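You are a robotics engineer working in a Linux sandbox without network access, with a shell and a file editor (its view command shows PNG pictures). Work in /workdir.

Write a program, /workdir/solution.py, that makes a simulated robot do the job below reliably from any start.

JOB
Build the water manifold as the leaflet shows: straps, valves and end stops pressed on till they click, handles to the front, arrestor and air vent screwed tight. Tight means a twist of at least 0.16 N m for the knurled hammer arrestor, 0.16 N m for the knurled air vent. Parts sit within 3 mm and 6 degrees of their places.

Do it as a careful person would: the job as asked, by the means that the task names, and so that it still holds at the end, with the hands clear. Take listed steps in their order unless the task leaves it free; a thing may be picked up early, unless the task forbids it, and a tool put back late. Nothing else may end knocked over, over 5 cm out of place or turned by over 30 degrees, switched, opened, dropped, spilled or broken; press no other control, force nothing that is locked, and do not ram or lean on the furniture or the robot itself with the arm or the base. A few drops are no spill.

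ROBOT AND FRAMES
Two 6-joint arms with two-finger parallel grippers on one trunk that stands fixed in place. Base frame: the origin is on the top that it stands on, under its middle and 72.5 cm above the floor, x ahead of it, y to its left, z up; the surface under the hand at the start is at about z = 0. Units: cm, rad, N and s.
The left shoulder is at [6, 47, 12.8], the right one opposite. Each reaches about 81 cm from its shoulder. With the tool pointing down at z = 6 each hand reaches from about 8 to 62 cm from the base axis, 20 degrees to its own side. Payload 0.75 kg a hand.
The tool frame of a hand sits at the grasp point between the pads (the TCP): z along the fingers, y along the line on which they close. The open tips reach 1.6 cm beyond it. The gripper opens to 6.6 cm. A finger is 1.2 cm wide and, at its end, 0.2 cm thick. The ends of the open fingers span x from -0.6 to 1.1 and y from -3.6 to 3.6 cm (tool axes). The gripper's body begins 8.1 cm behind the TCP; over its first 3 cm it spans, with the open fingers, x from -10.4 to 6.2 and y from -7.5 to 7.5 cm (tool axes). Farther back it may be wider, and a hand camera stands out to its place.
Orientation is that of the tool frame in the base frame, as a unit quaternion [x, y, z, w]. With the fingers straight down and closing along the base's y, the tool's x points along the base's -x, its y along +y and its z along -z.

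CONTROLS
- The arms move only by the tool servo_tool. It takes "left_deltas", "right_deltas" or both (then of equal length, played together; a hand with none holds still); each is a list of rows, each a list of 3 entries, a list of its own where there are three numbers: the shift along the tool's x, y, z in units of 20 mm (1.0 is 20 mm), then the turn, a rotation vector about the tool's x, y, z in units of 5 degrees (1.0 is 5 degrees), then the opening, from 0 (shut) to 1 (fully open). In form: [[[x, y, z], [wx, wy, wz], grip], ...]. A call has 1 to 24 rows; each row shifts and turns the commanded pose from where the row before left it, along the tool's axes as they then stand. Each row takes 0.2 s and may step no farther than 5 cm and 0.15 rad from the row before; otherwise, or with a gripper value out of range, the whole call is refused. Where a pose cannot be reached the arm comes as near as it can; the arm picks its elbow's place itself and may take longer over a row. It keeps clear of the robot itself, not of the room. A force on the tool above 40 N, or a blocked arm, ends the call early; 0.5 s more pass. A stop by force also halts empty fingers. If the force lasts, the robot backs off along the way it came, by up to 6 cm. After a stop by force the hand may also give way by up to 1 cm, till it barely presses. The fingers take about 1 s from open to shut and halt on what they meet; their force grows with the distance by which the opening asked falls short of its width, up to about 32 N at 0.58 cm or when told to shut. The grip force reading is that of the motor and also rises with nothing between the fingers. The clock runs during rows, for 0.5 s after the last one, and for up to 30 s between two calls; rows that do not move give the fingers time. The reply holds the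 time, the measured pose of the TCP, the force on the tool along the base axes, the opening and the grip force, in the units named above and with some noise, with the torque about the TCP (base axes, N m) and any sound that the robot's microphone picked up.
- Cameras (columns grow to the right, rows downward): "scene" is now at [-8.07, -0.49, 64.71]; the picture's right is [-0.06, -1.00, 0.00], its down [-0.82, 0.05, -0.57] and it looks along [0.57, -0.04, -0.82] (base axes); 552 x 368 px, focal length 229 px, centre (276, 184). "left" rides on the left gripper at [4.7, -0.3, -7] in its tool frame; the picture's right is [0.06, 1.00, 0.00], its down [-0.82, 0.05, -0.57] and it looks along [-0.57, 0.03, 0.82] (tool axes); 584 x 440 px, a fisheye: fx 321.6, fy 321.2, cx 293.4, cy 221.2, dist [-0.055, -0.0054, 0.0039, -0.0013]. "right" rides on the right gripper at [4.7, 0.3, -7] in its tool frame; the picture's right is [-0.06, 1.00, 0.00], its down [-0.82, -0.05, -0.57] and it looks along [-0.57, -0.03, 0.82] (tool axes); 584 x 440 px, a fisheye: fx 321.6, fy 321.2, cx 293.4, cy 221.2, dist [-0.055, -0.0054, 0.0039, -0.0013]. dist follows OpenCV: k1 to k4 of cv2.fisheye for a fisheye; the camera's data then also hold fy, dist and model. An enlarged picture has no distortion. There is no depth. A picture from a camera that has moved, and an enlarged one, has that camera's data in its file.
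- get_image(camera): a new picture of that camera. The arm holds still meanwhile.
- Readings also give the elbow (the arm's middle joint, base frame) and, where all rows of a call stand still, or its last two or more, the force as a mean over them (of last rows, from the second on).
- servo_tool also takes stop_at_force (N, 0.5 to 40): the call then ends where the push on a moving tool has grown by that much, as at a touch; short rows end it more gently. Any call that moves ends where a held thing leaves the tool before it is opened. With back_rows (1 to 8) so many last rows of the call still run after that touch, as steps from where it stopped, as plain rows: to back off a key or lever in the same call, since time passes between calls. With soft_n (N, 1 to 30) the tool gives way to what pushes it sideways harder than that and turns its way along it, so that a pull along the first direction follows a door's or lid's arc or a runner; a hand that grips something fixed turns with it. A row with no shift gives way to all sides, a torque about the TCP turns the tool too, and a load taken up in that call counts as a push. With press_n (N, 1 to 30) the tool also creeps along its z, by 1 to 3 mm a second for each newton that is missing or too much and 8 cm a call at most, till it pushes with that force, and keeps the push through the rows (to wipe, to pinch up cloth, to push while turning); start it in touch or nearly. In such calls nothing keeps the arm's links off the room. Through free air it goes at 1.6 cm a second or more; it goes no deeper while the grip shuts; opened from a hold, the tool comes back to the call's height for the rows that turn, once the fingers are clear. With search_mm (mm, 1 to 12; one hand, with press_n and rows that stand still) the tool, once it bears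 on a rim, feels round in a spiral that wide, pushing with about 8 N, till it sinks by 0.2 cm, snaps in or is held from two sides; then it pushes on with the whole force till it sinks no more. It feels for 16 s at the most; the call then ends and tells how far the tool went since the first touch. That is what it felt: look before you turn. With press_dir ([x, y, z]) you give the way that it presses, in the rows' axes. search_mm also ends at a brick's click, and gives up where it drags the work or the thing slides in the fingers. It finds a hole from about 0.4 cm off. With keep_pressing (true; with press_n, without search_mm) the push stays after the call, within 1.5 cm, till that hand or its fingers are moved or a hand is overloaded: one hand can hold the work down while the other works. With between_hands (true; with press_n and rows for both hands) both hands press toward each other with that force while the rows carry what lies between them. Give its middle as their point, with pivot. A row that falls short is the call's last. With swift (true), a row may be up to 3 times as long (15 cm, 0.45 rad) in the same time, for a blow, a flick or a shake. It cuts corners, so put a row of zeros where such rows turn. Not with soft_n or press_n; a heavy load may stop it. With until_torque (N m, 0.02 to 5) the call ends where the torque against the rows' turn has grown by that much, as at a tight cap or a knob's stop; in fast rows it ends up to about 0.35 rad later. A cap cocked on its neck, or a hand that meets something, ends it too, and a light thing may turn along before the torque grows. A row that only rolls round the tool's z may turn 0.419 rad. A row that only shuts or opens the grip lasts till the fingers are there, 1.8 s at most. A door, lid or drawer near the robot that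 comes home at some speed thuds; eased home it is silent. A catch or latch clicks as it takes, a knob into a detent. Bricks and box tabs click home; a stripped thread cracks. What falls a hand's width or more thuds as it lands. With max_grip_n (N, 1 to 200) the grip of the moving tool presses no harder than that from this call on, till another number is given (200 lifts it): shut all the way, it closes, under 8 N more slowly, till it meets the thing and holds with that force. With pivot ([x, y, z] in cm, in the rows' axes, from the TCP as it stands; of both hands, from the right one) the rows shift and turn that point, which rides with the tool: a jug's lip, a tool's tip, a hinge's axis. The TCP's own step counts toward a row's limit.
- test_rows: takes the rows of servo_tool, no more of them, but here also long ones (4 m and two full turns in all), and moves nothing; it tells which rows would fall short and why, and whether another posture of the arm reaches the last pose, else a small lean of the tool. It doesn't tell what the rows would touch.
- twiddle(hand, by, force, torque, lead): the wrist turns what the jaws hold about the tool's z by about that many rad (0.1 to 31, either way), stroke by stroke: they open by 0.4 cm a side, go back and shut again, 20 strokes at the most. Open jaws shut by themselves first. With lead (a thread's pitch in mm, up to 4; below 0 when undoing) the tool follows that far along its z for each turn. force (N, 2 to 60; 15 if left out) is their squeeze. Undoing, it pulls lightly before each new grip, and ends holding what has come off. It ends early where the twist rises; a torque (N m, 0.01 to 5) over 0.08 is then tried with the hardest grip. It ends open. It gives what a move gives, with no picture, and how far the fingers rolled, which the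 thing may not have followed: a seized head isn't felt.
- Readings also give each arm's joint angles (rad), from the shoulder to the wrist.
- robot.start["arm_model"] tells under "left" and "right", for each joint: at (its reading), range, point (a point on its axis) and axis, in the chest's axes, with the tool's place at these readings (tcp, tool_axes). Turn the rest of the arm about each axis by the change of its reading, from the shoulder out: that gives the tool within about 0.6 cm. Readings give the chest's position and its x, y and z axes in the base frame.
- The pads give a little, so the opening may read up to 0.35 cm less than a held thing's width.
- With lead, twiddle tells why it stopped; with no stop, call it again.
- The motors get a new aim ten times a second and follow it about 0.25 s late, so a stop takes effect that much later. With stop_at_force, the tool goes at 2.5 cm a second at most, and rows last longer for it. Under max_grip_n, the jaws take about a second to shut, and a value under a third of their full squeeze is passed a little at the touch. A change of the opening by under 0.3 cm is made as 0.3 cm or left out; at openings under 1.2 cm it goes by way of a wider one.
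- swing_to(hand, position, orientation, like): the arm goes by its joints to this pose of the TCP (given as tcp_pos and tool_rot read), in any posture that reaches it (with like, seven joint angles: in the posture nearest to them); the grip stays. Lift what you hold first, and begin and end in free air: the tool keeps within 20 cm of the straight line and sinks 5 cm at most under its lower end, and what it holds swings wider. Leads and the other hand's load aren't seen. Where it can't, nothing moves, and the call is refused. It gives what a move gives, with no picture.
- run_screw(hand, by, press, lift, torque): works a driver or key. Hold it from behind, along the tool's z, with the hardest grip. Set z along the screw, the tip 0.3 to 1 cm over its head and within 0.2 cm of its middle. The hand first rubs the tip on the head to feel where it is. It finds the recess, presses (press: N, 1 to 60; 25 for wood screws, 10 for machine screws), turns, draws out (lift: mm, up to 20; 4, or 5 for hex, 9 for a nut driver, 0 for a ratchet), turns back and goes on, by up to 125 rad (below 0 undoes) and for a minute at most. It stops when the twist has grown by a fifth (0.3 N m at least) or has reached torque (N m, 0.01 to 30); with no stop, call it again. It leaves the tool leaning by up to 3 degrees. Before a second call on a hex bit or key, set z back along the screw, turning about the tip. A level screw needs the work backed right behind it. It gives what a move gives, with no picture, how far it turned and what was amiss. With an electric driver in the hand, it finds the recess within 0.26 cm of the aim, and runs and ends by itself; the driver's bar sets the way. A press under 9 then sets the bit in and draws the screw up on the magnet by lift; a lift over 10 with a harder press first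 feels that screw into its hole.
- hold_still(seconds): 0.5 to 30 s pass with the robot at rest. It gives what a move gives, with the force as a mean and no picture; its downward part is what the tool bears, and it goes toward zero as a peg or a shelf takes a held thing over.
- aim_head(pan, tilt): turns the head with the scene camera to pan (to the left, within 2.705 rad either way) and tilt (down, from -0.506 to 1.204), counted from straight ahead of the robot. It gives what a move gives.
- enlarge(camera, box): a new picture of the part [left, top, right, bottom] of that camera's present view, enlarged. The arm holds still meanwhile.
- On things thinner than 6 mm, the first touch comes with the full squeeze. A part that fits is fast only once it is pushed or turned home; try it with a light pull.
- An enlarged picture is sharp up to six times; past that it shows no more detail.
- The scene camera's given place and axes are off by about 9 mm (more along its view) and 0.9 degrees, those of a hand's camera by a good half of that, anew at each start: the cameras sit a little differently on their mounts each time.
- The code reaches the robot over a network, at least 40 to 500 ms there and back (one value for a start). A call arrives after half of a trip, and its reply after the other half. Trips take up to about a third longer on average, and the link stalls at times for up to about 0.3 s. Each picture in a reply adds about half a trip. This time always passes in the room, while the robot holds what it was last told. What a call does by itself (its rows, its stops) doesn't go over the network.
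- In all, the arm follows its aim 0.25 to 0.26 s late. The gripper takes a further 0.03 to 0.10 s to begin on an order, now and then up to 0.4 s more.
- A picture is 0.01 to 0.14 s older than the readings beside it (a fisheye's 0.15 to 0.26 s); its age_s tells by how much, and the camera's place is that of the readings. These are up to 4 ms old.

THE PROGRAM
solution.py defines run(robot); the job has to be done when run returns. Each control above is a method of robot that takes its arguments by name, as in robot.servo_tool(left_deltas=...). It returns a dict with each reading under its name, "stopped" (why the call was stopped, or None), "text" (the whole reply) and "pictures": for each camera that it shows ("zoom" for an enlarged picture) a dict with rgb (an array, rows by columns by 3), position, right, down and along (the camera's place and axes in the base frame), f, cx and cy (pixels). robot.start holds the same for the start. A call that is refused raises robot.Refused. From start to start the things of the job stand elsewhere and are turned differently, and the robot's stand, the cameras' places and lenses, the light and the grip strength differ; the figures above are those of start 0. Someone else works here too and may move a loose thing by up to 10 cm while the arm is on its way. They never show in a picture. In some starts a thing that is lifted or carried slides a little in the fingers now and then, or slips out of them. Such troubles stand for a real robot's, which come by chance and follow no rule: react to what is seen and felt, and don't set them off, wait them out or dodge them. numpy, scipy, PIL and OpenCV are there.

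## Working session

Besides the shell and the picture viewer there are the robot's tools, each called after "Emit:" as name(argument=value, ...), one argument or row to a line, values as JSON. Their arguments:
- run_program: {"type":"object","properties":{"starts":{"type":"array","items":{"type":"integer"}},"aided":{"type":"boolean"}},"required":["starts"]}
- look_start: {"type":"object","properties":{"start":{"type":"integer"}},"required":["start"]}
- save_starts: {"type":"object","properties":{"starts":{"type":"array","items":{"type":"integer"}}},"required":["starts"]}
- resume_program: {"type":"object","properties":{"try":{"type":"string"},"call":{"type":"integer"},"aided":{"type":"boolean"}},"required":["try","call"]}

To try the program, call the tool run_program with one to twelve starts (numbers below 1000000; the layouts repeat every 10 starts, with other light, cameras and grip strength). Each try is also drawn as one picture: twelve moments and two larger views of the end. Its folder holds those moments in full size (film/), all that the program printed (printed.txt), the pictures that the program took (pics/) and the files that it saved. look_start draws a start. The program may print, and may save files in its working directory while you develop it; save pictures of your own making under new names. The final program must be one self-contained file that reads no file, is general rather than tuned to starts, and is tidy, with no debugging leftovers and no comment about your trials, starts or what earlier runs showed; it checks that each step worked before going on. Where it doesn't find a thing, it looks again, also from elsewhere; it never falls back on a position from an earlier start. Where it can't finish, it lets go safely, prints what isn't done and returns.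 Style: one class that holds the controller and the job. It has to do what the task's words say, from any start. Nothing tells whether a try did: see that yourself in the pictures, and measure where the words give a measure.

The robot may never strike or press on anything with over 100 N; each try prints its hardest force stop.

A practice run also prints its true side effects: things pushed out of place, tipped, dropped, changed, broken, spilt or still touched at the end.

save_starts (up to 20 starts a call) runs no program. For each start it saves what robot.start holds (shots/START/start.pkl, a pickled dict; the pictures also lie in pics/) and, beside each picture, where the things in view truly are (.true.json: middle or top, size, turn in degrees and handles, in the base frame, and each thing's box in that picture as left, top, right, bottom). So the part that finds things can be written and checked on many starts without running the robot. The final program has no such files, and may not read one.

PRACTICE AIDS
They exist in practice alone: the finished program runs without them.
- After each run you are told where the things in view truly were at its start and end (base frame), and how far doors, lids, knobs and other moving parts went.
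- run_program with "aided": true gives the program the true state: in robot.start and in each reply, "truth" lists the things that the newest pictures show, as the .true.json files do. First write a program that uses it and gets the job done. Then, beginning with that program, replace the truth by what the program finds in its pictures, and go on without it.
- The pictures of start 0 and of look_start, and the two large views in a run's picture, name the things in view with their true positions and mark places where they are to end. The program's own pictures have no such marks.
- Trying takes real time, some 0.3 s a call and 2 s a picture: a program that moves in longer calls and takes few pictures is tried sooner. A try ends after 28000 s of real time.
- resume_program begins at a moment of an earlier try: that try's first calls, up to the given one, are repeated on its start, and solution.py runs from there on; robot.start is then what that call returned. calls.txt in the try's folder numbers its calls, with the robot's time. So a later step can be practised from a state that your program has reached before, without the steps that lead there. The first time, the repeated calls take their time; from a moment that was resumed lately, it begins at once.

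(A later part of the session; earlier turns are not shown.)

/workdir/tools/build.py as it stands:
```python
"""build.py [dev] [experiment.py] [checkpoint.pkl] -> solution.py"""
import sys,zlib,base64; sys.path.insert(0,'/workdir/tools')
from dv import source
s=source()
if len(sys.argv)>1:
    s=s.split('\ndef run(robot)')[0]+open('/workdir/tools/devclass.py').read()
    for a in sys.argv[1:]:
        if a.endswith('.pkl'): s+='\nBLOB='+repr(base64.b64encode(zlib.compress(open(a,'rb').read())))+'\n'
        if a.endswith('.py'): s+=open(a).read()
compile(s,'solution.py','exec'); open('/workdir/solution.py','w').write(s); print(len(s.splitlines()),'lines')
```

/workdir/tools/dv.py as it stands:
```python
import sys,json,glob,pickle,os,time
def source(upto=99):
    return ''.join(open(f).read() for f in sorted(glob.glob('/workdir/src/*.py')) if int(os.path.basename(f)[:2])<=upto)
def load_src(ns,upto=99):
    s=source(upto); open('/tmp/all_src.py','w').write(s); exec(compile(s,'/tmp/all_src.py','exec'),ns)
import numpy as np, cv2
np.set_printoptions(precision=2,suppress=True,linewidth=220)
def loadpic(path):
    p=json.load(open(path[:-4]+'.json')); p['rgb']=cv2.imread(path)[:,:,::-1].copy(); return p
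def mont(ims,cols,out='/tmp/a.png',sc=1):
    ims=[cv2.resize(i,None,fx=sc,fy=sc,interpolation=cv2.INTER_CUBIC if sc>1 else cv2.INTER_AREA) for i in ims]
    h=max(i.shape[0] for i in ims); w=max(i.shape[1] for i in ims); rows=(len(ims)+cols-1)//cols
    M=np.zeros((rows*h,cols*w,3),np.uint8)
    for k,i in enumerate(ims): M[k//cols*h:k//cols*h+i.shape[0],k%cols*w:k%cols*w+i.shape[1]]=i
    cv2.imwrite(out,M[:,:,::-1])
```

```bash
cd /workdir && ls && wc -l src/* && python3 tools/build.py dev && wc -l solution.py && cat tools/devclass.py
```

```text
exp
layouts.pkl
log.txt
pics
runs
shots
solution.py
src
start0
tools
   280 src/10_geom.py
    73 src/20_parts.py
   136 src/30_fit.py
   216 src/35_search.py
    99 src/40_arm.py
   172 src/50_belief.py
   161 src/55_plan.py
   181 src/60_control.py
   237 src/70_sense.py
   449 src/80_job.py
  2004 total
2098 lines
2098 solution.py


# ======== DEV
import pickle, time, zlib, base64, sys, traceback
np.set_printoptions(precision=2, suppress=True, linewidth=220)
import types
sys.modules['devrec']=types.ModuleType('devrec'); sys.modules['devrec'].Record=Record; Record.__module__='devrec'
def overlay(view,items,wanted=None,spacing=4,col=(255,0,255)):
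    w=compose(items); e=visible_edges(view,w,list(range(len(items))) if wanted is None else wanted,spacing,1.0)
    im=np.clip(view.rgb*1.25,0,255).astype(np.uint8)
    q=np.round(project(view,e.point)).astype(int); im[q[:,1],q[:,0]]=col
    return im
def tw(t): return np.r_[t[:3],t[3:]/DEG]
def ls(t): return '['+' '.join(f'{v:.2f}' for v in t)+']'
class Dev(ManifoldBuilder):
    n=0; t=0; truth=None; view=None; seat=None
    def say(s,*a):
        with open('log.txt','a') as f: print(f'[{s.n} {s.t:.0f}s]',*a,file=f)
    def call(s,control,**k):
        s.n+=1; r=super().call(control,**k); s.t=r.get('t',s.t); s.truth=r.get('truth',s.truth)
        if 't' in r:
            s.r={a:b for a,b in r.items() if a!='pictures'}
            keep=' | '.join(l for l in r['text'].split('\n') if not l.startswith(('t:','left_','right_','left joints','right joints','chest','head pan','stopped')))
            if r['stopped'] or keep.strip() and not keep.startswith('All'): s.say('  >',control,r['stopped'] or '',keep[:200],r.get('heard',''))
        return r
    def draw(s,view,camera):
        shown=s.shown(camera); view.pose=located(camera)
        im=overlay(view,[(b.solid,located(b)) for b in shown]+s.hiding(camera),list(range(len(shown))))
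        cv2.imwrite(f'ov_{s.n:04d}_{camera.name}.jpg',im[:,:,::-1],[cv2.IMWRITE_JPEG_QUALITY,88])
    def hand_view(s,arm): s.view=super().hand_view(arm); return s.view
    def panorama(s): s.view=super().panorama(); return s.view
    def poor(s,lim=0.5): return ' '.join(f'{b.name.replace(" ","_")}:{b.seen:.0f}/{b.fit:.2f}' for b in s.parts if b.seen>12 and b.fit<lim and b.name!='leaflet')
    def look(s,arm,*needed):
        l0=arm.load.local.copy() if arm.load else None; n0=[located(p) for p in needed]; load=arm.load
        try: super().look(arm,*needed)
        finally:
            s.draw(s.view,arm.camera)
            s.say('  look',' '.join(f'{p.name.replace(" ","_")} {sum(o.seen for o in s.family(p)):.0f}/{s.agreement(p):.2f}'+(f' moved {ls(tw(offset(located(p),a)))}' if np.abs(offset(located(p),a)[:3]).max()>0.25 else '') for p,a in zip(needed,n0)),
                  f'load {load.seen:.0f}/{load.fit:.2f} '+(f'slid {ls(tw(offset(inv(l0),inv(load.local))))}' if np.abs(offset(load.local,l0)[:3]).max()>0.25 else '') if load else '','| poor',s.poor())
    def survey(s):
        t0=time.process_time(); super().survey(); s.draw(s.view,s.scene); s.say('SURVEY',f'{time.process_time()-t0:.0f}s missing',s.missing(),'poor',s.poor(0.55))
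    def seek(s,view,camera):
        super().seek(view,camera); s.draw(view,camera)
    def add_part(s,name,at,*a):
        p=super().add_part(name,at,*a); s.say('  found',name,ls(middle_of(p)),'up',round(at[2,2],1),'yaw',round(heading(at[:3,0])/DEG)); return p
    def forget(s,part): s.say('  forget',part.name,ls(middle_of(part)),f'{part.seen:.0f}/{part.fit:.2f}'); super().forget(part)
    def pick(s,move):
        g=move.grasp; s.say('PICK',move.part.name,ls(middle_of(move.part)),move.arm.side,f'cost {move.cost:.2f} tilt {math.degrees(math.atan2(-g[2,0],-g[2,2])):.0f} h {move.point} w {move.width} gap {move.gap} hid {int(g[1,0]>0)}','flip' if not np.allclose(move.start,located(move.part),atol=0.5) else '','to',ls(move.goal[:3,3]))
        super().pick(move); s.say('  in hand',ls(tw(offset(inv(move.part.local),g))),'w',move.arm.width,'grip',s.r[move.arm.side+'_gripper_force'])
    def settle(s,arm,tool,*a):
        n=s.n; super().settle(arm,tool,*a); s.say('  settled',s.n-n,ls(tw(offset(located(arm),tool))))
    def press(s,arm,force,rows,**k):
        a=located(arm); super().press(arm,force,rows,**k)
        s.say('  press',force,k or '','went',ls(tw(offset(located(arm),a))),'over',round(s.height_over(arm,place_of(s.seat)),2) if arm.load else '','F',s.r[arm.side+'_wrist_force'],'w',arm.width)
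    def roll(s,arm,angle,*a,**k):
        q=arm.q[5]; r=super().roll(arm,angle,*a,**k)
        if k: s.say(f'  stroke {arm.q[5]-q:.2f} T {arm.twist}')
        return r
    def put_down(s,arm,*a):
        s.say('PUT DOWN',arm.load.name); super().put_down(arm,*a)
    def make_reachable(s,*a):
        b=located(s.board); super().make_reachable(*a); s.say('BOARD shift',ls(s.board_shift),'moved',ls(tw(offset(located(s.board),b))))
    def tighten(s,arm):
        q=arm.q[5]; r=super().tighten(arm); s.say(f'  tighten {arm.q[5]-q:.2f} T {arm.twist}',r); return r
    def fill(s,seat):
        s.seat=seat; s.say('FILL',s.seats.index(seat),seat.name)
        try: super().fill(seat)
        except Setback as e: s.say('SETBACK',e); raise
        s.say('DONE',seat.name,f'misfit {s.misfit(seat):.2f}',ls(tw(offset(seat.part.local,seat.at))),f'{seat.part.seen:.0f}/{seat.part.fit:.2f}')
    def recover(s,*a):
        try: super().recover(*a)
        except Setback as e: s.say('SETBACK in recover',e); raise
    def finish(s,seat):
        if not seat.done: s.checkpoint(f'{s.seats.index(seat):02d}')
        return super().finish(seat)
    def checkpoint(s,tag):
        d={a:b for a,b in s.__dict__.items() if a not in('robot','view','prepare')}
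        things=[b for b in s.belief.bodies if b.__dict__.get('name') in KINDS]
        for p in things: p.solid=None
        pickle.dump(d,open(f'cp_{tag}_{s.n}.pkl','wb'))
        for p in things: p.solid=KINDS[p.name].solid
    @classmethod
    def restore(cls,robot,blob):
        s=cls.__new__(cls); s.__dict__.update(pickle.loads(zlib.decompress(base64.b64decode(blob)))); s.robot=robot
        for p in s.belief.bodies:
            if p.__dict__.get('name') in KINDS: p.solid=KINDS[p.name].solid
        for a in s.arms:
            for f,sh in zip(a.fingers,FINGERS.values()): f.solid=sh
        s.prepare=lambda: None
        return s
    def part(s,name,k=0): return [p for p in s.parts if p.name==name][k]
    def state(s,tag,arm,ref=None):
        s.say(tag,arm.side,'tcp',located(arm)[:3,3],'' if ref is None else ('off',tw(offset(located(arm),ref)).round(2).tolist()),'F',s.r[arm.side+'_wrist_force'],'T',s.r[arm.side+'_ft_torque'],'w',arm.width,s.r[arm.side+'_gripper_force'])
def run(robot):
    s=Dev.restore(robot,BLOB) if 'BLOB' in globals() else Dev(robot)
    try: s.build()
    except Exception: s.say(traceback.format_exc()); raise
```

```bash
cd /workdir && cat src/80_job*
```

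```text
    # ------------------------------------------------------------ planning

    def grasps(self, part, starts, without=(), **limits):
        """Yields the ways in which a hand can take a part from some poses, in the order of the grasp's price."""
        how, around = Record(**{**vars(handling_of(part)), **limits}), self.obstacles(part, *without)
        options = sorted((0.12 * k + 0.3 * n + 0.8 * (depth > 0.5) + 1.5 * (hold[1] < how.holds[0][1]) + 1.5 * (gap < 1),
                          tilt, hold, depth, gap) for k, tilt in enumerate(how.tilts) for n, hold in enumerate(how.holds)
                         for depth in how.depths for gap in (1.8, 0.9))
        for (price, tilt, (point, width, count), depth, gap), start in itertools.product(options, starts):
            yaws = np.arange(count) * 2 * math.pi / count
            if abs(start[2, 2]) < 0.5 and count > 2:
                yaws = heading(-start[2]) + np.radians([0, 180, 10, -10, 190, 170])
            for grasp in (grasp_pose(point, yaw, tilt * DEG, depth) for yaw in yaws):
                room = clearance(hand_shape(grasp, width + 0.8), part.solid.skin, -np.inf)
                handle_hidden = 'valve' in part.name and grasp[1, 0] > 0
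                for arm in self.arms if room > 0.15 else ():
                    cost = price + max(0.4 - room, 0) + 0.8 * handle_hidden
                    cost += awkwardness(arm.chain, start @ grasp, width + gap - 0.4, around, 3.5)
                    if cost < np.inf:
                        yield Record(price=price, cost=cost, arm=arm, part=part, start=start, grasp=grasp,
                                     point=point, width=width, gap=gap)

    def any_grasps(self, part, without=()):
        """The same for a part that only has to be carried."""
        how = handling_of(part)
        return self.grasps(part, self.ways_up(part), without, tilts=ANY_TILT, depths=(0.3, 1), holds=how.holds + how.spare)

    def plan(self, part, grasps, goals, entry, bound=np.inf):
        """The best of the grasps, with the best of the goals to take the part to; None if there is no such move."""
        best, around, known = None, self.obstacles(part), {}
        for move in itertools.takewhile(lambda move: move.price < bound, grasps):
            for goal in goals if move.cost < bound else ():
                tool = goal @ move.grasp
                key = (move.arm, *np.round(tool[:3].ravel(), 2))
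                if key not in known:
                    known[key] = awkwardness(move.arm.chain, tool, move.width + 0.8, around, entry + 2)
                if move.cost + known[key] < bound:
                    bound = move.cost + known[key]
                    best = Record(**{**vars(move), 'cost': bound}, goal=goal)
        return best

    def plan_fitting(self, part, starts, place, bound=np.inf):
        how = handling_of(part)
        return self.plan(part, self.grasps(part, starts), spun(part.solid, place, how.turns), how.entry, bound)

    def ways_up(self, part):
        """The poses that a part may be taken to have: a lying valve or pipe can go on with either end."""
        at = located(part)
        if handling_of(part).both_ends and abs(at[2, 2]) < 0.5:
            return [at, at @ pose(Z * part.solid.bounds[:, 2].max()) @ turned(Y, math.pi)]
        return [at]

    def free_spots(self, part, ample=5):
        """Poses in which a part could stand on the table with room around it, the nearest first."""
        others = cKDTree(self.obstacles(part)[:, :2])
        facing, here = turned(Z, heading(located(self.board)[:3, 0])), middle_of(part)
        spots = []
        for x, y in itertools.product(range(14, 55, 3), range(-36, 37, 3)):
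            at = pose((x, y, 0)) @ facing
            room = others.query(apply(at, part.solid.skin[::5])[:, :2])[0].min()
            if room > 2:
                spots.append((np.linalg.norm(at[:3, 3] - here) - 6 * min(room, ample), at))
        chosen = []
        for _, at in sorted(spots, key=lambda spot: spot[0]):
            if all(np.linalg.norm(at[:3, 3] - other[:3, 3]) > 8 for other in chosen):
                chosen.append(at)
        return chosen

    def plan_detour(self, part, place=None, shun=None):
        """A move that stands a part on a free spot of the table: one from which it can go on to a place,
        or one far from a part to shun."""
        grasps = list(self.any_grasps(part))
        spots = [at for at in self.free_spots(part) if not shun or np.linalg.norm(at[:3, 3] - middle_of(shun)) > 16]
        for spot in spots[:12] if grasps else ():
            goals = spun(part.solid, spot, 24 if handling_of(part).slim else 2)
            while move := self.plan(part, grasps, goals, 1):
                if place is None or self.plan_fitting(part, [move.goal], place):
                    return move
                goals = [at for at in goals if at[:3, 0] @ move.goal[:3, 0] < 0.5 and handling_of(part).turns < 3]
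        return None

    def plan_clearing(self, part):
        """A move that takes away a loose neighbour which keeps the hands from a part."""
        near = sorted((other for other in self.loose() if other is not part),
                      key=lambda other: np.linalg.norm(middle_of(other) - middle_of(part)))
        for count in range(1, 7):
            if any(self.any_grasps(part, near[:count])):
                return next(filter(None, (self.plan_detour(other, shun=part) for other in near[:count][::-1])), None)
        return None

    def plan_shunt(self, part):
        """A move that lays a lying part where a hand can stand it up."""
        at = located(part)
        if at[2, 2] > 0.5:
            return None
        grasps = list(self.grasps(part, self.ways_up(part), tilts=(90, 75, -75, 60, -60), depths=(0.6, 1)))
        for spot in self.free_spots(part, 9)[:8] if grasps else ():
            there = pose((spot[:3, 3] - middle_of(part)) * (1, 1, 0)) @ grasps[0].start
            goals = [goal for goal in spun(part.solid, there, 12)
                     if any(move.cost < 1.6 for move in self.grasps(part, [goal], tilts=(55, -50), depths=(1,)))]
            if move := self.plan(part, [move for move in grasps if move.start is grasps[0].start], goals, 1):
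                return move
        return None

    def best_turn(self, arm, places, lift):
        """Of some places for its load, the one that a hand reaches best; or None."""
        around = self.obstacles(arm.load)
        costs = [awkwardness(arm.chain, at @ inv(arm.load.local), arm.width + 0.8, around, lift) for at in places]
        return places[np.argmin(costs)] if min(costs) < np.inf else None

    # ------------------------------------------------------------ handling

    def grasp(self, move):
        """Brings the hand to a part and shuts it on it."""
        arm, part = move.arm, move.part
        needed = [other for other in (part.parent, part) if other and not rides_on(other, self.board)] or [self.board]
        arm.grip, arm.span = min(move.width + move.gap, OPEN), move.width
        self.travel(arm, located(part) @ move.grasp @ pose(-Z * 5))
        self.look(arm, *needed)
        self.glide(arm, located(part) @ move.grasp)
        self.look(arm, *needed)
        self.shut_on(arm, part, move.grasp)

    def shut_on(self, arm, part, grasp):
        self.settle(arm, located(part) @ grasp, 0.12)
        self.set_grip(arm, 0)
        if not -0.5 < arm.width - arm.span < 0.25:
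            if part in self.loose():
                self.refute(part)
            raise Setback(f'the grip missed the {part.name}')

    def pick(self, move):
        arm, part = move.arm, move.part
        if not np.allclose(move.start, located(part), atol=0.5):
            attach(self.belief, part, None, move.start, ON_TABLE * 0.3)
        self.grasp(move)
        tool, arm.origin = located(arm), located(part)
        held = inv(tool) @ located(part)
        centred = pose(-Y * apply(held, move.point)[1]) @ held
        attach(self.belief, part, arm, tool @ centred, (0.1, 0.05, 0.1, 0.012, 0.02, 0.02), tool)
        arm.load = part
        self.glide(arm, lifted(tool, 4))
        self.check_load(arm)
        self.look(arm)

    def check_load(self, arm):
        if arm.load and arm.width < arm.span - 0.7:
            name = arm.load.name
            self.refute(arm.load)
            raise Setback(f'the {name} has left the fingers')

    def lower(self, arm, place, entry, *needed):
        """Brings the load straight over a place, which may ride on a part, and down to its entry."""
        part = arm.load

        def tool_at(height):
            return lifted(place(), height) @ inv(part.local)

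        self.travel(arm, tool_at(entry + 3))
        self.check_load(arm)
        self.look(arm, *needed)
        self.glide(arm, tool_at(entry + 0.7))
        self.look(arm, *needed)
        foot = part.solid.bounds[::2] * (1, 1, 0)
        self.settle(arm, tool_at(entry + 0.45), 0.14 if 'bar' in part.name else 0.09, apply(part.local, foot))
        for height in np.arange(entry + 0.1, 0.2 if 'bar' in part.name else entry - 0.1, -0.3):
            self.follow(arm, [inverse(arm.chain, tool_at(height))])

    def height_over(self, arm, place):
        return (located(arm) @ arm.load.local)[2, 3] - place[2, 3]

    def release(self, arm):
        self.anchor(arm)
        self.set_grip(arm, max(arm.width, arm.span) + 1)

    def withdraw(self, arm):
        self.glide(arm, located(arm) @ pose(-Z * 5))

    def put_down(self, arm, *wished):
        """Sets the load on the table: where wished, or else on a free spot, or else where it was taken from."""
        part = arm.load
        spots = (spun(part.solid, spot, 24 if handling_of(part).slim else 2) for spot in self.free_spots(part))
        options = (self.best_turn(arm, places, 3) for places in itertools.chain([wished] * len(wished), spots))
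        place = next((at for at in options if at is not None), wished[0] if wished else arm.origin)
        self.lower(arm, lambda: place, 0.3)
        self.press(arm, 3, 6)
        self.check_load(arm)
        attach(self.belief, part, None, pose((located(part) - place)[:3, 3] * (1, 1, 0)) @ place, ON_TABLE * 0.3)
        arm.load = None
        self.release(arm)
        self.withdraw(arm)
        self.look(arm, part)

    def make_reachable(self, part, seat):
        """Slides the board a few cm by its back bar if a hand could hardly work straight over a seat."""
        board, bar, here = self.board, self.seats[1].part, located(self.board)
        others = cKDTree(self.obstacles(*self.family(board))[:, :2])
        rim = apply(here, board.solid.skin)[:, :2]

        def effort(shift):
            board.local = pose(shift) @ here
            cost = min((move.cost for move in self.grasps(part, [place_of(seat)])), default=np.inf)
            board.local = here
            return cost + 0.1 * np.linalg.norm(shift)

        shifts = [np.array([x, y, 0]) for x, y in itertools.product((1.5, 2.5, 3.3, 4), (0, -1, 1))]
        shifts = [shift for shift in shifts if np.linalg.norm(self.board_shift + shift) < 4.2 and
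                  others.query(rim + shift[:2])[0].min() > min(0.6, others.query(rim)[0].min() - 0.1)]
        if effort(np.zeros(3)) < 0.9 or not shifts:
            return
        shift = min(shifts, key=effort)
        move = self.plan_fitting(bar, [located(bar)], pose(shift) @ located(bar))
        if move is None or effort(shift) >= effort(np.zeros(3)):
            return
        self.grasp(move)
        arm, start, gone = move.arm, located(move.arm), np.zeros(3)
        for _ in range(int(np.linalg.norm(shift) / 0.6) + 5):
            if (shift - gone) @ unit(shift) < 0.2 or self.send(arm, [pose(unit(shift - gone) * 0.6) @ arm.command] * 2):
                break
            gone = offset(located(arm), start)[:3] * (1, 1, 0)
        self.board_shift = self.board_shift + gone
        attach(self.belief, board, None, pose(gone) @ located(board), ON_TABLE * 0.4)
        self.release(arm)
        self.withdraw(arm)
        self.look(arm, board)

    # ------------------------------------------------------------ fitting the parts

    def loose(self):
        seated = [seat.part for seat in self.seats]
        return [part for part in self.parts if part not in seated and part.name.split()[-1] in HANDLING]

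    def fetch(self, seat):
        """Takes a part for a seat into a hand. One that cannot go straight there is first set down elsewhere."""
        for _ in range(5):
            parts = [part for part in self.loose() if part.name == seat.name]
            if not parts:
                raise Setback(f'no {seat.name} is to be seen')
            if handling_of(seat).screwed:
                self.make_reachable(parts[0], seat)
            move = None
            for part in parts:
                move = self.plan_fitting(part, self.ways_up(part), place_of(seat), move.cost if move else np.inf) or move
            if move:
                self.pick(move)
                return move.arm
            detours = itertools.chain((self.plan_detour(part, place_of(seat)) for part in parts),
                                      map(self.plan_shunt, parts), map(self.plan_clearing, parts))
            move = next(filter(None, detours), None)
            if move is None:
                break
            self.pick(move)
            self.put_down(move.arm, move.goal)
        raise Setback(f'no hand can take the {seat.name} to its place')

    def engage(self, arm, seat):
        """Sets the load onto its seat with a light push."""
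        part, how, base = arm.load, handling_of(seat), seat.base.part
        for attempt in range(3):
            place = self.best_turn(arm, spun(part.solid, place_of(seat), how.turns), how.entry + 2)
            if place is None:
                break
            local = inv(located(base)) @ place
            self.lower(arm, lambda: located(base) @ local, how.entry, self.board)
            self.clicked = False
            self.press(arm, min(how.force, 10), 8, **({'search_mm': 4} if attempt else {}))
            self.check_load(arm)
            if self.height_over(arm, place_of(seat)) < (0.3 if 'bar' in part.name else how.entry - 0.35):
                seat.part, seat.at, arm.load = part, local, None
                attach(self.belief, part, base, lifted(place_of(seat), 0.55 * how.screwed), (0.03,) * 3 + (0.003,) * 3)
                return
            self.anchor(arm)
            self.glide(arm, lifted(located(arm), 3))
        self.put_down(arm)
        raise Setback(f'the {part.name} did not go on')

    def press_home(self, arm, seat):
        """Presses a part down. Returns whether it has clicked."""
        how, presses = handling_of(seat), 0
        while not self.clicked and presses < (5 if how.clicks else 1):
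            self.press(arm, how.force if presses < 2 else 30, 6)
            presses += 1
        return self.clicked and how.clicks

    def roll_range(self, arm, part):
        """The widest span of the last joint in which the hand touches nothing."""
        q, points = true_angles(arm, arm.q), self.obstacles(part)
        angles = np.linspace(-2.8, 2.8, 29)
        free = [room_at(arm.chain, np.r_[q[:5], angle], arm.width + 1, points) > 0.2 for angle in angles]
        spans = [list(group) for ok, group in itertools.groupby(zip(free, angles), lambda item: item[0]) if ok]
        if not spans or max(map(len, spans)) < 8:
            raise Setback(f'there is no room to turn the {part.name}')
        span = max(spans, key=len)
        return span[0][1], span[-1][1]

    def screw_home(self, arm, seat):
        """Runs a part down its thread stroke by stroke, following it with a light push, and tightens it."""
        part, how = seat.part, handling_of(seat)
        low, high = self.roll_range(arm, part)
        for _ in range(int(32 / (high - 0.7 - low)) + 1):
            axis = inv(located(arm)) @ located(part)
            aligned = np.linalg.norm(apply(axis, [Z * 0, Z * 8])[:, :2], axis=1).max() < 0.4
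            if aligned and low - 0.2 < arm.q[5] < high - 1.2:
                begin = arm.q[5]
                stopped = self.roll(arm, high - 0.7 - begin, 0.3, press_n=4, until_torque=0.2)
                part.local = lifted(part.local, -min(0.029 * (arm.q[5] - begin), max(part.local[2, 3] - seat.at[2, 3], 0)))
                if stopped and self.tighten(arm):
                    return True
            self.release(arm)
            self.roll(arm, low - arm.q[5])
            loosen(self.belief, part, (0.02, 0.02, 0.1, 0, 0, 0))
            self.look(arm, self.board)
            held = inv(located(part)) @ located(arm)
            self.shut_on(arm, part, pose(how.holds[0][0], aligning(held[:3, 2], -Z) @ held[:3, :3]))
        return False

    def tighten(self, arm):
        """Turns on in small steps until the wrist bears the full twist; its own friction adds about 0.08 N m."""
        for _ in range(10):
            if arm.q[5] > 2.9:
                break
            self.send(arm, [arm.command @ turned(Z, 0.07)] * 3)
            if arm.twist > TIGHT + 0.08:
                return True
        return arm.twist > TIGHT

    def misfit(self, seat):
        """How far any corner of a part is from where it belongs."""
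        corners = seat.part.solid.bounds
        return np.linalg.norm(apply(located(seat.part), corners) - apply(place_of(seat), corners), axis=1).max()

    def take_again(self, seat):
        """Grips a part that sits on its seat and turns it the way that it should stand. Returns the arm."""
        part = seat.part
        move = self.plan(part, self.grasps(part, [located(part)]), [place_of(seat)], 0)
        if move is None:
            raise Setback(f'no hand can get at the {seat.name}')
        self.grasp(move)
        self.clicked = False
        upright = lifted(place_of(seat), (located(part) - place_of(seat))[2, 3])
        self.settle(move.arm, upright @ move.grasp, 0.06, apply(inv(move.grasp), part.solid.bounds))
        part.local = inv(located(part.parent)) @ upright
        return move.arm

    def fill(self, seat):
        """Fits a part into a seat, or takes it up where an earlier attempt ended, and checks it."""
        how = handling_of(seat)
        if seat.part is None:
            arm = next((arm for arm in self.arms if arm.load), None) or self.fetch(seat)
            self.engage(arm, seat)
        else:
            arm = self.take_again(seat)
        if not seat.fast:
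            seat.fast = self.screw_home(arm, seat) if how.screwed else self.press_home(arm, seat)
        self.release(arm)
        self.withdraw(arm)
        self.check_seat(arm, seat)
        seat.done = True

    def check_seat(self, arm, seat):
        part, how = seat.part, handling_of(seat)
        size = np.ptp(part.solid.bounds, axis=0).max()
        loosen(self.belief, part, (0.06, 0.06, 0.3, 0.1 / size, 0.3 / size, 0.07 * ('valve' in part.name)), located(part))
        self.look(arm, self.board)
        if part.seen > 12 and part.fit < 0.35 and not seat.fast:
            self.refute(part)
            raise Setback(f'the {seat.name} has not stayed in its place')
        if not seat.fast and (how.clicks or how.screwed or self.misfit(seat) > 0.28):
            if 'bar' in seat.name:
                seat.part = None
                loosen(self.belief, part, (0.3, 0.3, 0.4, 0.05, 0.03, 0.02), located(part))
            raise Setback(f'the {seat.name} is not home')
        if 'valve' in seat.name and abs(offset(part.local, seat.at)[5]) > 3 * DEG and seat.turnings < 2:
            seat.turnings += 1
            raise Setback(f'the handle of the {seat.name} is not to the front')

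    def recover(self, seat, anew):
        """Takes the hands out of the way and has a new look at everything. To begin anew, the load is set down."""
        for arm in self.arms:
            if not arm.parked:
                with contextlib.suppress(Setback):
                    self.check_load(arm)
                if arm.load or arm.grip:
                    self.anchor(arm)
                else:
                    self.release(arm)
                self.park(arm)
        self.survey()
        for arm in self.arms:
            if arm.load and (anew or arm.load.name != seat.name):
                self.put_down(arm)
        for name in dict.fromkeys(['board', seat.name]):
            self.hunt(name)

    def finish(self, seat):
        """Tries a step several times. Returns whether it is done."""
        for attempt in range(8):
            try:
                if attempt or self.stale:
                    self.recover(seat, attempt > 1)
                if not self.board:
                    raise Setback('the board is not to be seen')
                if not seat.done:
                    self.fill(seat)
                return True
            except Setback as setback:
                print(f'{seat.name}: {setback}')
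        return False

    def prepare(self):
        for arm in self.arms:
            self.anchor(arm)
            self.park(arm)
        self.call('aim_head', pan=0, tilt=1.05)
        self.survey()
        for arm in self.arms:
            self.calibrate(arm)
        for name in self.missing():
            if name != 'leaflet':
                self.hunt(name)

    def wind_up(self):
        for arm in self.arms:
            try:
                self.anchor(arm)
                if arm.load:
                    self.put_down(arm)
                elif not arm.grip:
                    self.set_grip(arm, arm.width + 1)
                self.park(arm)
            except Setback as setback:
                print(f'{arm.side} hand: {setback}')

    def build(self):
        try:
            self.prepare()
        except Setback as setback:
            print(f'looking around: {setback}')
        for seat in self.seats:
            if not self.finish(seat):
                break
        self.wind_up()
        undone = [seat.name for seat in self.seats if not seat.done]
        print('Not done: ' + ', '.join(undone) if undone else 'The manifold is built.')


def run(robot):
    ManifoldBuilder(robot).build()
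```

```bash
cd /workdir && cat src/55_plan* src/60_control*
```

```text
# ---------------------------------------------------------------- reach and room

DOWN = pose(rot=np.diag([-1.0, 1, -1]))
OPEN = 6.6
WAIST = 1.325  # when its first joint reads more than this, an arm meets the stand
GUARD = [(x, side * y, z) for side in (1, -1)  # points of the hand that the robot keeps away from its pedestal
         for x, y, z in ((0, 3.3, 0.3), (1.8, 5.4, -5.5), (-1.8, 5.6, -5.5), (-9.6, 1.2, -12), (4.2, 1, -10))]


def parking(chain):
    return pose((34, math.copysign(50, chain.shoulder[1]), 28)) @ DOWN


def within(points, low, high):
    """For each box, given by two corners, which of the points lie in it."""
    inside = True
    for k in range(3):
        inside = inside & (points[:, k] > low[..., k, None]) & (points[:, k] < high[..., k, None])
    return inside


def clearance(items, points, floor=0):
    """The least room that solids made of blocks leave to some points and to the table."""
    world = compose(items)
    margin = np.where(world.material[:-1] == OPAQUE, 0.3, 0)
    room = world.blocks[..., 2].min(1) - margin - floor
    low, high = world.blocks.min(1) - 2, world.blocks.max(1) + 2
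    points = points[within(points, low.min(0), high.max(0))]
    piece, point = np.nonzero(within(points, low, high))
    gaps = (np.einsum('kfc,kc->kf', world.normal[piece], points[point]) - world.level[piece]).max(1)
    return min(room.min(), (gaps - margin[piece]).min(initial=2))


def room_at(chain, q, width, points, load=None):
    """The clearance of the hand and forearm in a posture, and of the box around a part that it carries."""
    *hand, _, forearm = arm_shape(chain, q, width)
    if load:
        box = Record(blocks=load.solid.bounds[None], cones=np.zeros((0, 9)), materials=np.array([BLACK]))
        hand.append((box, hand[-1][1] @ load.local))
    return clearance([*hand, forearm], points)


def ease(chain, q):
    """How far a posture keeps from the joints' limits, a straight elbow or wrist and the robot's body (rad)."""
    if q is None:
        return -1.0
    both = np.array([q, q - chain.zero])
    least = min((both - chain.limits[:, 0]).min(), (chain.limits[:, 1] - both).min(), q[2] - 0.4, q[4] - 0.2,
                3 * (WAIST - abs(both[1, 0])))
    if least > 0 and q[2] > 1.9:
        x, y, z = (apply(forward(chain, both[1])[0], GUARD) - chain.shoulder * (1, 1, 0)).T
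        least = min(least, (np.hypot(x, y) - np.interp(z, (6, 13, 17), (13.8, 11.5, 6))).min() / 10)
    return least


def raised(chain, q, height):
    """A posture with the hand so much higher, and as much nearer to the shoulder as that takes."""
    tool = forward(chain, q)[0]
    inward = unit((chain.shoulder - tool[:3, 3]) * (1, 1, 0))
    for way in np.arange(0, 2 * height, 0.5):
        found = inverse(chain, pose(Z * height + inward * way) @ tool)
        if ease(chain, found) >= min(ease(chain, q), 0.05):
            return found
    return q


def paced(chain, postures, stride):
    """Postures along a way, one for each row: `stride` cm apart, and closer at both ends."""
    postures = np.array(postures)
    fine = np.concatenate([np.linspace(a, b, 12, endpoint=False) for a, b in zip(postures, postures[1:])] + [postures[-1:]])
    tools = forward(chain, fine)[0]
    gone = np.r_[0, np.cumsum([max(np.linalg.norm(twist[:3]) / stride, np.linalg.norm(twist[3:]) / 0.11, 1e-6)
                               for twist in map(offset, tools[1:], tools)])]
    count = int(gone[-1]) + 3
    speeds = np.minimum(np.minimum(np.arange(1, count + 1) / 2, np.arange(count, 0, -1) / 3), 1)
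    marks = np.cumsum(speeds) / speeds.sum() * gone[-1]
    return np.array([np.interp(marks, gone, joint) for joint in fine.T]).T


def awkwardness(chain, tool, width, points, lift):
    """How hard it is for a hand to work at a pose, to lift it and to draw back from it; inf if it cannot."""
    postures = []
    for at in (tool, lifted(tool, lift), tool @ pose(-Z * 5)):
        postures.append(inverse(chain, at))
        if ease(chain, postures[-1]) < 0.03:
            return np.inf
    room = room_at(chain, postures[0], width, points)
    if room >= 0.15:
        room = min(room + 0.3, *(room_at(chain, q, width, points) for q in postures[1:]))
    if room < 0.15:
        return np.inf
    cramped = 4 * max(0.3 - min(ease(chain, q) for q in postures), 0) + 2 * max(0.9 - room, 0)
    return cramped + 0.1 * abs(postures[0][3]) + 0.05 * abs(postures[0][5])


def grasp_pose(point, yaw, tilt, depth):
    """The tool's pose in a part's frame: a point of the part lies between the pads, `depth` beyond the TCP."""
    return pose(point) @ turned(Z, yaw) @ turned(Y, -tilt) @ DOWN @ pose((-0.3 * depth, 0, -depth))


# ---------------------------------------------------------------- the leaflet's plan

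def handling(holds, entry, force, **others):
    """How a kind of part is held and fitted.

    holds: the points at which it can be gripped, each with its width there and the number of directions around it;
    spare ones serve only to carry it. These, the depths and the tilts of the grasp come with the best first.
    turns: in how many headings it looks the same. entry: how high over its place it meets its seat.
    force: how hard it is pressed."""
    usual = dict(turns=24, depths=(0.3, 1), tilts=(20, 10, 0, 30, -10, 35), spare=[], clicks=False, screwed=False,
                 both_ends=False, slim=True)
    return Record(**{**usual, **others}, holds=holds, entry=entry, force=force)


def round_holds(width, *heights):
    return [((0, 0, height), width, 24) for height in heights]


ANY_TILT = (20, 10, 30, 0, 40, -10, 50, -20, -30, 55, -45, 60, -50, 70)
HANDLING = {
    'bar': handling([((0, 0, 2.1), 2.56, 2), ((0, 0, 3.9), 1.54, 24)], 1.2, 6, turns=1, slim=False,
                    tilts=(0, 10, 20, -10, 30, -20, 40)),
    'strap': handling([((0, 0, 1.5), 2.38, 2)], 1.3, 26, turns=2, slim=False, tilts=(10, 0, 20, -10, 30, -20),
                      spare=[((x, 0, 1.5), 2.38, 2) for x in (3, -3, 5.5, -5.5)], clicks=True),
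    'vent': handling(round_holds(3.56, 4.6, 5.3), 1.3, 6, tilts=(0,), depths=(0,), screwed=True),
    'arrestor': handling(round_holds(2.66, 7.5, 6), 1.3, 6, tilts=(0,), depths=(0,), screwed=True),
    'valve': handling(round_holds(2.68, 4.4, 5.3, 5.7), 2.2, 26, turns=1, clicks=True, both_ends=True),
    'stop': handling(round_holds(2.66, 1.8, 2.4), 2.2, 26, clicks=True),
    'pipe': handling(round_holds(1.54, 5.5, 7, 8), 2.2, 12, tilts=ANY_TILT[:10], both_ends=True)}


def handling_of(thing):
    return HANDLING[thing.name.split()[-1]]


def make_seat(name, base, at):
    """A place for a part: on the part in another seat, or else on the table."""
    return Record(name=name, base=base, at=at, part=None, fast=False, done=False, turnings=0)


def place_of(seat):
    return seat.at if seat.base is None else located(seat.base.part) @ seat.at


def leaflet_seats():
    """All seats, in the order of the leaflet's steps."""
    def port(name, bar, number, height=2.55):
        return make_seat(name, bar, pose(((number - 3) * PORT_PITCH, 0, height)))

    board = make_seat('board', None, pose())
    blue = make_seat('blue bar', board, pose((0, BAR_ROW, 2.9)))
    red = make_seat('red bar', board, pose((0, -BAR_ROW, 2.9)))
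    straps = [make_seat('strap', board, pose((x, 0, 5.5)) @ turned(Z, math.pi / 2)) for x in (POST_X, -POST_X)]
    blue_valves = [port('blue valve', blue, number) for number in (4, 3, 2, 1)]
    red_valves = [port('red valve', red, number) for number in (1, 2)]
    return [board, blue, red, *straps, port('vent', red, 5, 2.7), port('arrestor', blue, 5, 2.7),
            *blue_valves, *red_valves, port('end stop', red, 3), port('end stop', red, 4),
            *[make_seat('blue pipe', valve, pose(Z * 3.95)) for valve in blue_valves],
            *[make_seat('red pipe', valve, pose(Z * 3.95)) for valve in red_valves[::-1]]]


# ---------------------------------------------------------------- the controller and the job

ON_TABLE = np.array([1, 1, 0.02, 0.004, 0.004, 0.15])
WIDE = (100, 0, 484, 330)  # the part of a hand camera's picture that is enlarged
TIGHT = 0.3  # N m, well over what is asked


class Setback(Exception):
    """A step did not go as planned and has to be taken anew."""


class ManifoldBuilder:
    def __init__(self, robot):
        self.robot = robot
        self.belief = Record(cov=np.zeros((0, 0)), bodies=[])
        self.parts, self.seats, self.refuted = [], leaflet_seats(), []
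        self.clicked, self.stale, self.board_shift, self.edges = False, False, np.zeros(3), None
        self.arms = [self.new_arm(side, robot.start) for side in ('left', 'right')]
        self.fixtures = [(MAST, pose())] + [(PEDESTAL, pose(arm.chain.shoulder * (1, 1, 0))) for arm in self.arms]
        self.head = add_body(self.belief, np.zeros(6), local=pose())
        self.scene = add_body(self.belief, [0.5, 0.5, 0.9] + [0.012] * 3, name='scene', parent=self.head, local=pose(),
                              tint=None, gain=1)
        self.take_in(robot.start)

    def new_arm(self, side, start):
        chain = make_chain(start['arm_model'][side], np.array(start['chest position']))
        q = np.array(start[f'{side}_joint angles'])[JOINTS] * chain.sign
        arm = add_body(self.belief, ARM_DOUBT, side=side, nominal=chain, chain=chain, q=q,
                       error=np.zeros(len(ARM_DOUBT)), play=np.zeros((2, 6)), grip=OPEN, command=None, parked=False,
                       load=None, span=0, origin=None)
        mount = inv(forward(chain, q)[0]) @ camera_pose(start['pictures'][side])
        arm.camera = add_body(self.belief, [0.35] * 3 + [0.006] * 3, name=side, parent=arm, local=mount,
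                              tint=None, gain=1)
        arm.fingers = [add_body(self.belief, [], name='finger', parent=arm, local=pose(), solid=shape)
                       for shape in FINGERS.values()]
        return arm

    # ------------------------------------------------------------ moving

    def call(self, control, **arguments):
        try:
            reply = getattr(self.robot, control)(**arguments)
        except self.robot.Refused as refusal:
            raise Setback(f'{control} was refused: {refusal}') from refusal
        if 't' in reply:
            self.take_in(reply)
        self.clicked |= any(sound in str(reply.get('heard')) for sound in ('snap', 'click'))
        return reply

    def take_in(self, reading):
        for arm in self.arms:
            q = np.array(reading[f'{arm.side}_joint angles'])[JOINTS] * arm.nominal.sign
            rates = jacobian(arm.nominal, q)[:3]
            finer = reading[f'{arm.side}_tcp_pos'] - forward(arm.nominal, q)[0][:3, 3]
            arm_moved(self.belief, arm, q + rates.T @ np.linalg.solve(rates @ rates.T + 100 * np.eye(3), finer))
            arm.width, arm.twist = reading[f'{arm.side}_width'], reading[f'{arm.side}_ft_torque'][2]
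            for finger, side in zip(arm.fingers, FINGERS):
                finger.local = pose(Y * side * arm.width / 2)

    def lead(self, arm, q, direction):
        """How far the command must lead each joint, against weight and friction, to move it in a direction."""
        load = leverage(arm.chain, q) * (0, 1, 1, 0, 0, 0)
        friction = np.maximum(0.005 + np.abs(load) * (0, 0.006, 0.003, 0, 0, 0) + arm.play[1], 0.002)
        return arm.play[0] - 0.011 * load + direction * friction

    def anchor(self, arm):
        """Commands the hand to stay where it is, which ends a push and makes the commanded pose known again."""
        here, home = arm.q + self.lead(arm, arm.q, 0), inverse(arm.nominal, parking(arm.nominal))
        for share in (0, 0.004, 0.015, 0.04, 0.1):
            aim = here + share * (home - here)
            arm.command = forward(arm.nominal, aim)[0]
            with contextlib.suppress(Setback):
                self.call('swing_to', hand=arm.side, position=arm.command[:3, 3].tolist(),
                          orientation=Rotation.from_matrix(arm.command[:3, :3]).as_quat().tolist(),
                          like=np.insert(aim * arm.chain.sign, 2, 0).tolist())
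                return
        raise Setback(f'the {arm.side} arm is stuck')

    def send(self, arm, commands, **options):
        """Plays commanded poses as rows. Returns whether they were stopped."""
        rows = []
        for command in commands:
            step = offset(inv(arm.command) @ command, pose())
            most = 0.4 if np.abs(step[:5]).max() < 1e-9 else 0.145
            count = int(max(np.linalg.norm(step[:3]) / 4.5, np.linalg.norm(step[3:]) / most)) + 1
            for k in range(count):
                shift = exp_rot(-step[3:] * k / count) @ step[:3] / count
                rows.append([(shift / 2).round(7).tolist(), (step[3:] / count / (5 * DEG)).round(7).tolist(),
                             arm.grip / OPEN])
            arm.command = command
        arm.parked = False
        for first in range(0, len(rows), 24):
            reply = self.call('servo_tool', **{f'{arm.side}_deltas': rows[first:first + 24]}, **options)
            if reply['stopped'] or 'out of reach' in reply['text']:
                self.anchor(arm)
                return True
        return False

    def follow(self, arm, postures):
        """Takes the arm through true postures, allowing for the play of its joints and learning it."""
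        if any(q is None for q in postures):
            raise Setback('out of reach')
        at, commands = arm.q, []
        for q in postures:
            q = angles_as_read(arm, q)
            moving = np.abs(q - at) > 0.0007
            direction = np.sign(q - at) * moving
            at = np.where(moving, q, at)
            commands.append(forward(arm.nominal, at + self.lead(arm, at, direction))[0])
        if self.send(arm, commands + commands[-1:]):
            raise Setback('the arm was stopped on its way')
        missed = np.clip(at - arm.q, -0.02, 0.02) * moving
        arm.play += [0.65 * missed, 0.3 * missed * direction]

    def settle(self, arm, tool, within, points=(0, 0, 0)):
        """Corrects the arm until points that ride on the tool are where that pose would put them, above all sideways."""
        for attempt in range(9):
            error = (apply(located(arm), points) - apply(tool, points)) * (1, 1, 0.4)
            if np.linalg.norm(error, axis=-1).max() < (within * (1 + attempt / 8) if attempt < 7 else 0.35):
                return
            self.follow(arm, [inverse(arm.chain, tool)])
        raise Setback('the hand does not get to its place')

    def glide(self, arm, tool):
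        """Moves the hand along a straight line, as far as it reaches."""
        start = located(arm)
        way = offset(tool, start)
        postures = [inverse(arm.chain, nudged(start, way * k)) for k in np.linspace(0, 1, 5)]
        postures = list(itertools.takewhile(lambda q: q is not None, postures))
        if len(postures) < 3:
            raise Setback('out of reach')
        self.follow(arm, paced(arm.chain, postures, 1.5))

    def obstacles(self, *without):
        things = [(part.solid, located(part)) for part in self.parts if part not in without]
        return np.asfortranarray(np.concatenate([apply(at, shape.skin) for shape, at in things + self.fixtures]))

    def travel(self, arm, tool):
        """Takes the hand to a pose, as high over the things on the table as need be. The other one makes way."""
        for other in self.arms:
            if other is not arm and not other.parked and other.command is not None:
                self.park(other)
        self.swing(arm, tool)

    def swing(self, arm, tool):
        start, goal = true_angles(arm, arm.q), inverse(arm.chain, tool)
        if goal is None:
            raise Setback('out of reach')
        points, best = self.obstacles(arm.load), (-np.inf, None)
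        width = arm.width if arm.load else max(arm.width, arm.grip)
        ends = [room_at(arm.chain, q, width, points, arm.load) for q in (start, goal)]
        for height in (0, 3, 6, 10, 15, 21):
            way = paced(arm.chain, [start, raised(arm.chain, start, height), raised(arm.chain, goal, height), goal], 1.5)
            steps = np.arange(len(way))
            needed = np.minimum(1.9, np.minimum(ends[0] + 0.25 * steps, ends[1] + 0.25 * steps[::-1]) - 0.3)
            spare = min(room_at(arm.chain, q, width, points, arm.load) - need for q, need in zip(way, needed))
            best = max(best, (spare, way), key=lambda item: item[0])
            if spare >= 0:
                break
        self.follow(arm, paced(arm.chain, [start, *best[1]], 3.5))

    def park(self, arm):
        if not arm.parked:
            self.swing(arm, parking(arm.chain))
            arm.parked = True

    def set_grip(self, arm, width):
        arm.grip = min(width, OPEN)
        self.send(arm, [arm.command] * (3 if width else 4))

    def roll(self, arm, angle, step=0.39, **options):
        """Turns the last joint alone. Returns whether it was stopped."""
        count = math.ceil(abs(angle) / step) or 1
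        return self.send(arm, [arm.command @ turned(Z, angle * (k + 1) / count) for k in range(count)], **options)

    def press(self, arm, force, rows, **options):
        """Pushes straight down. The push lasts until the arm is anchored."""
        down = located(arm)[:3, :3].T @ -Z
        self.send(arm, [arm.command] * rows, press_n=force, press_dir=down.tolist(), **options)
```

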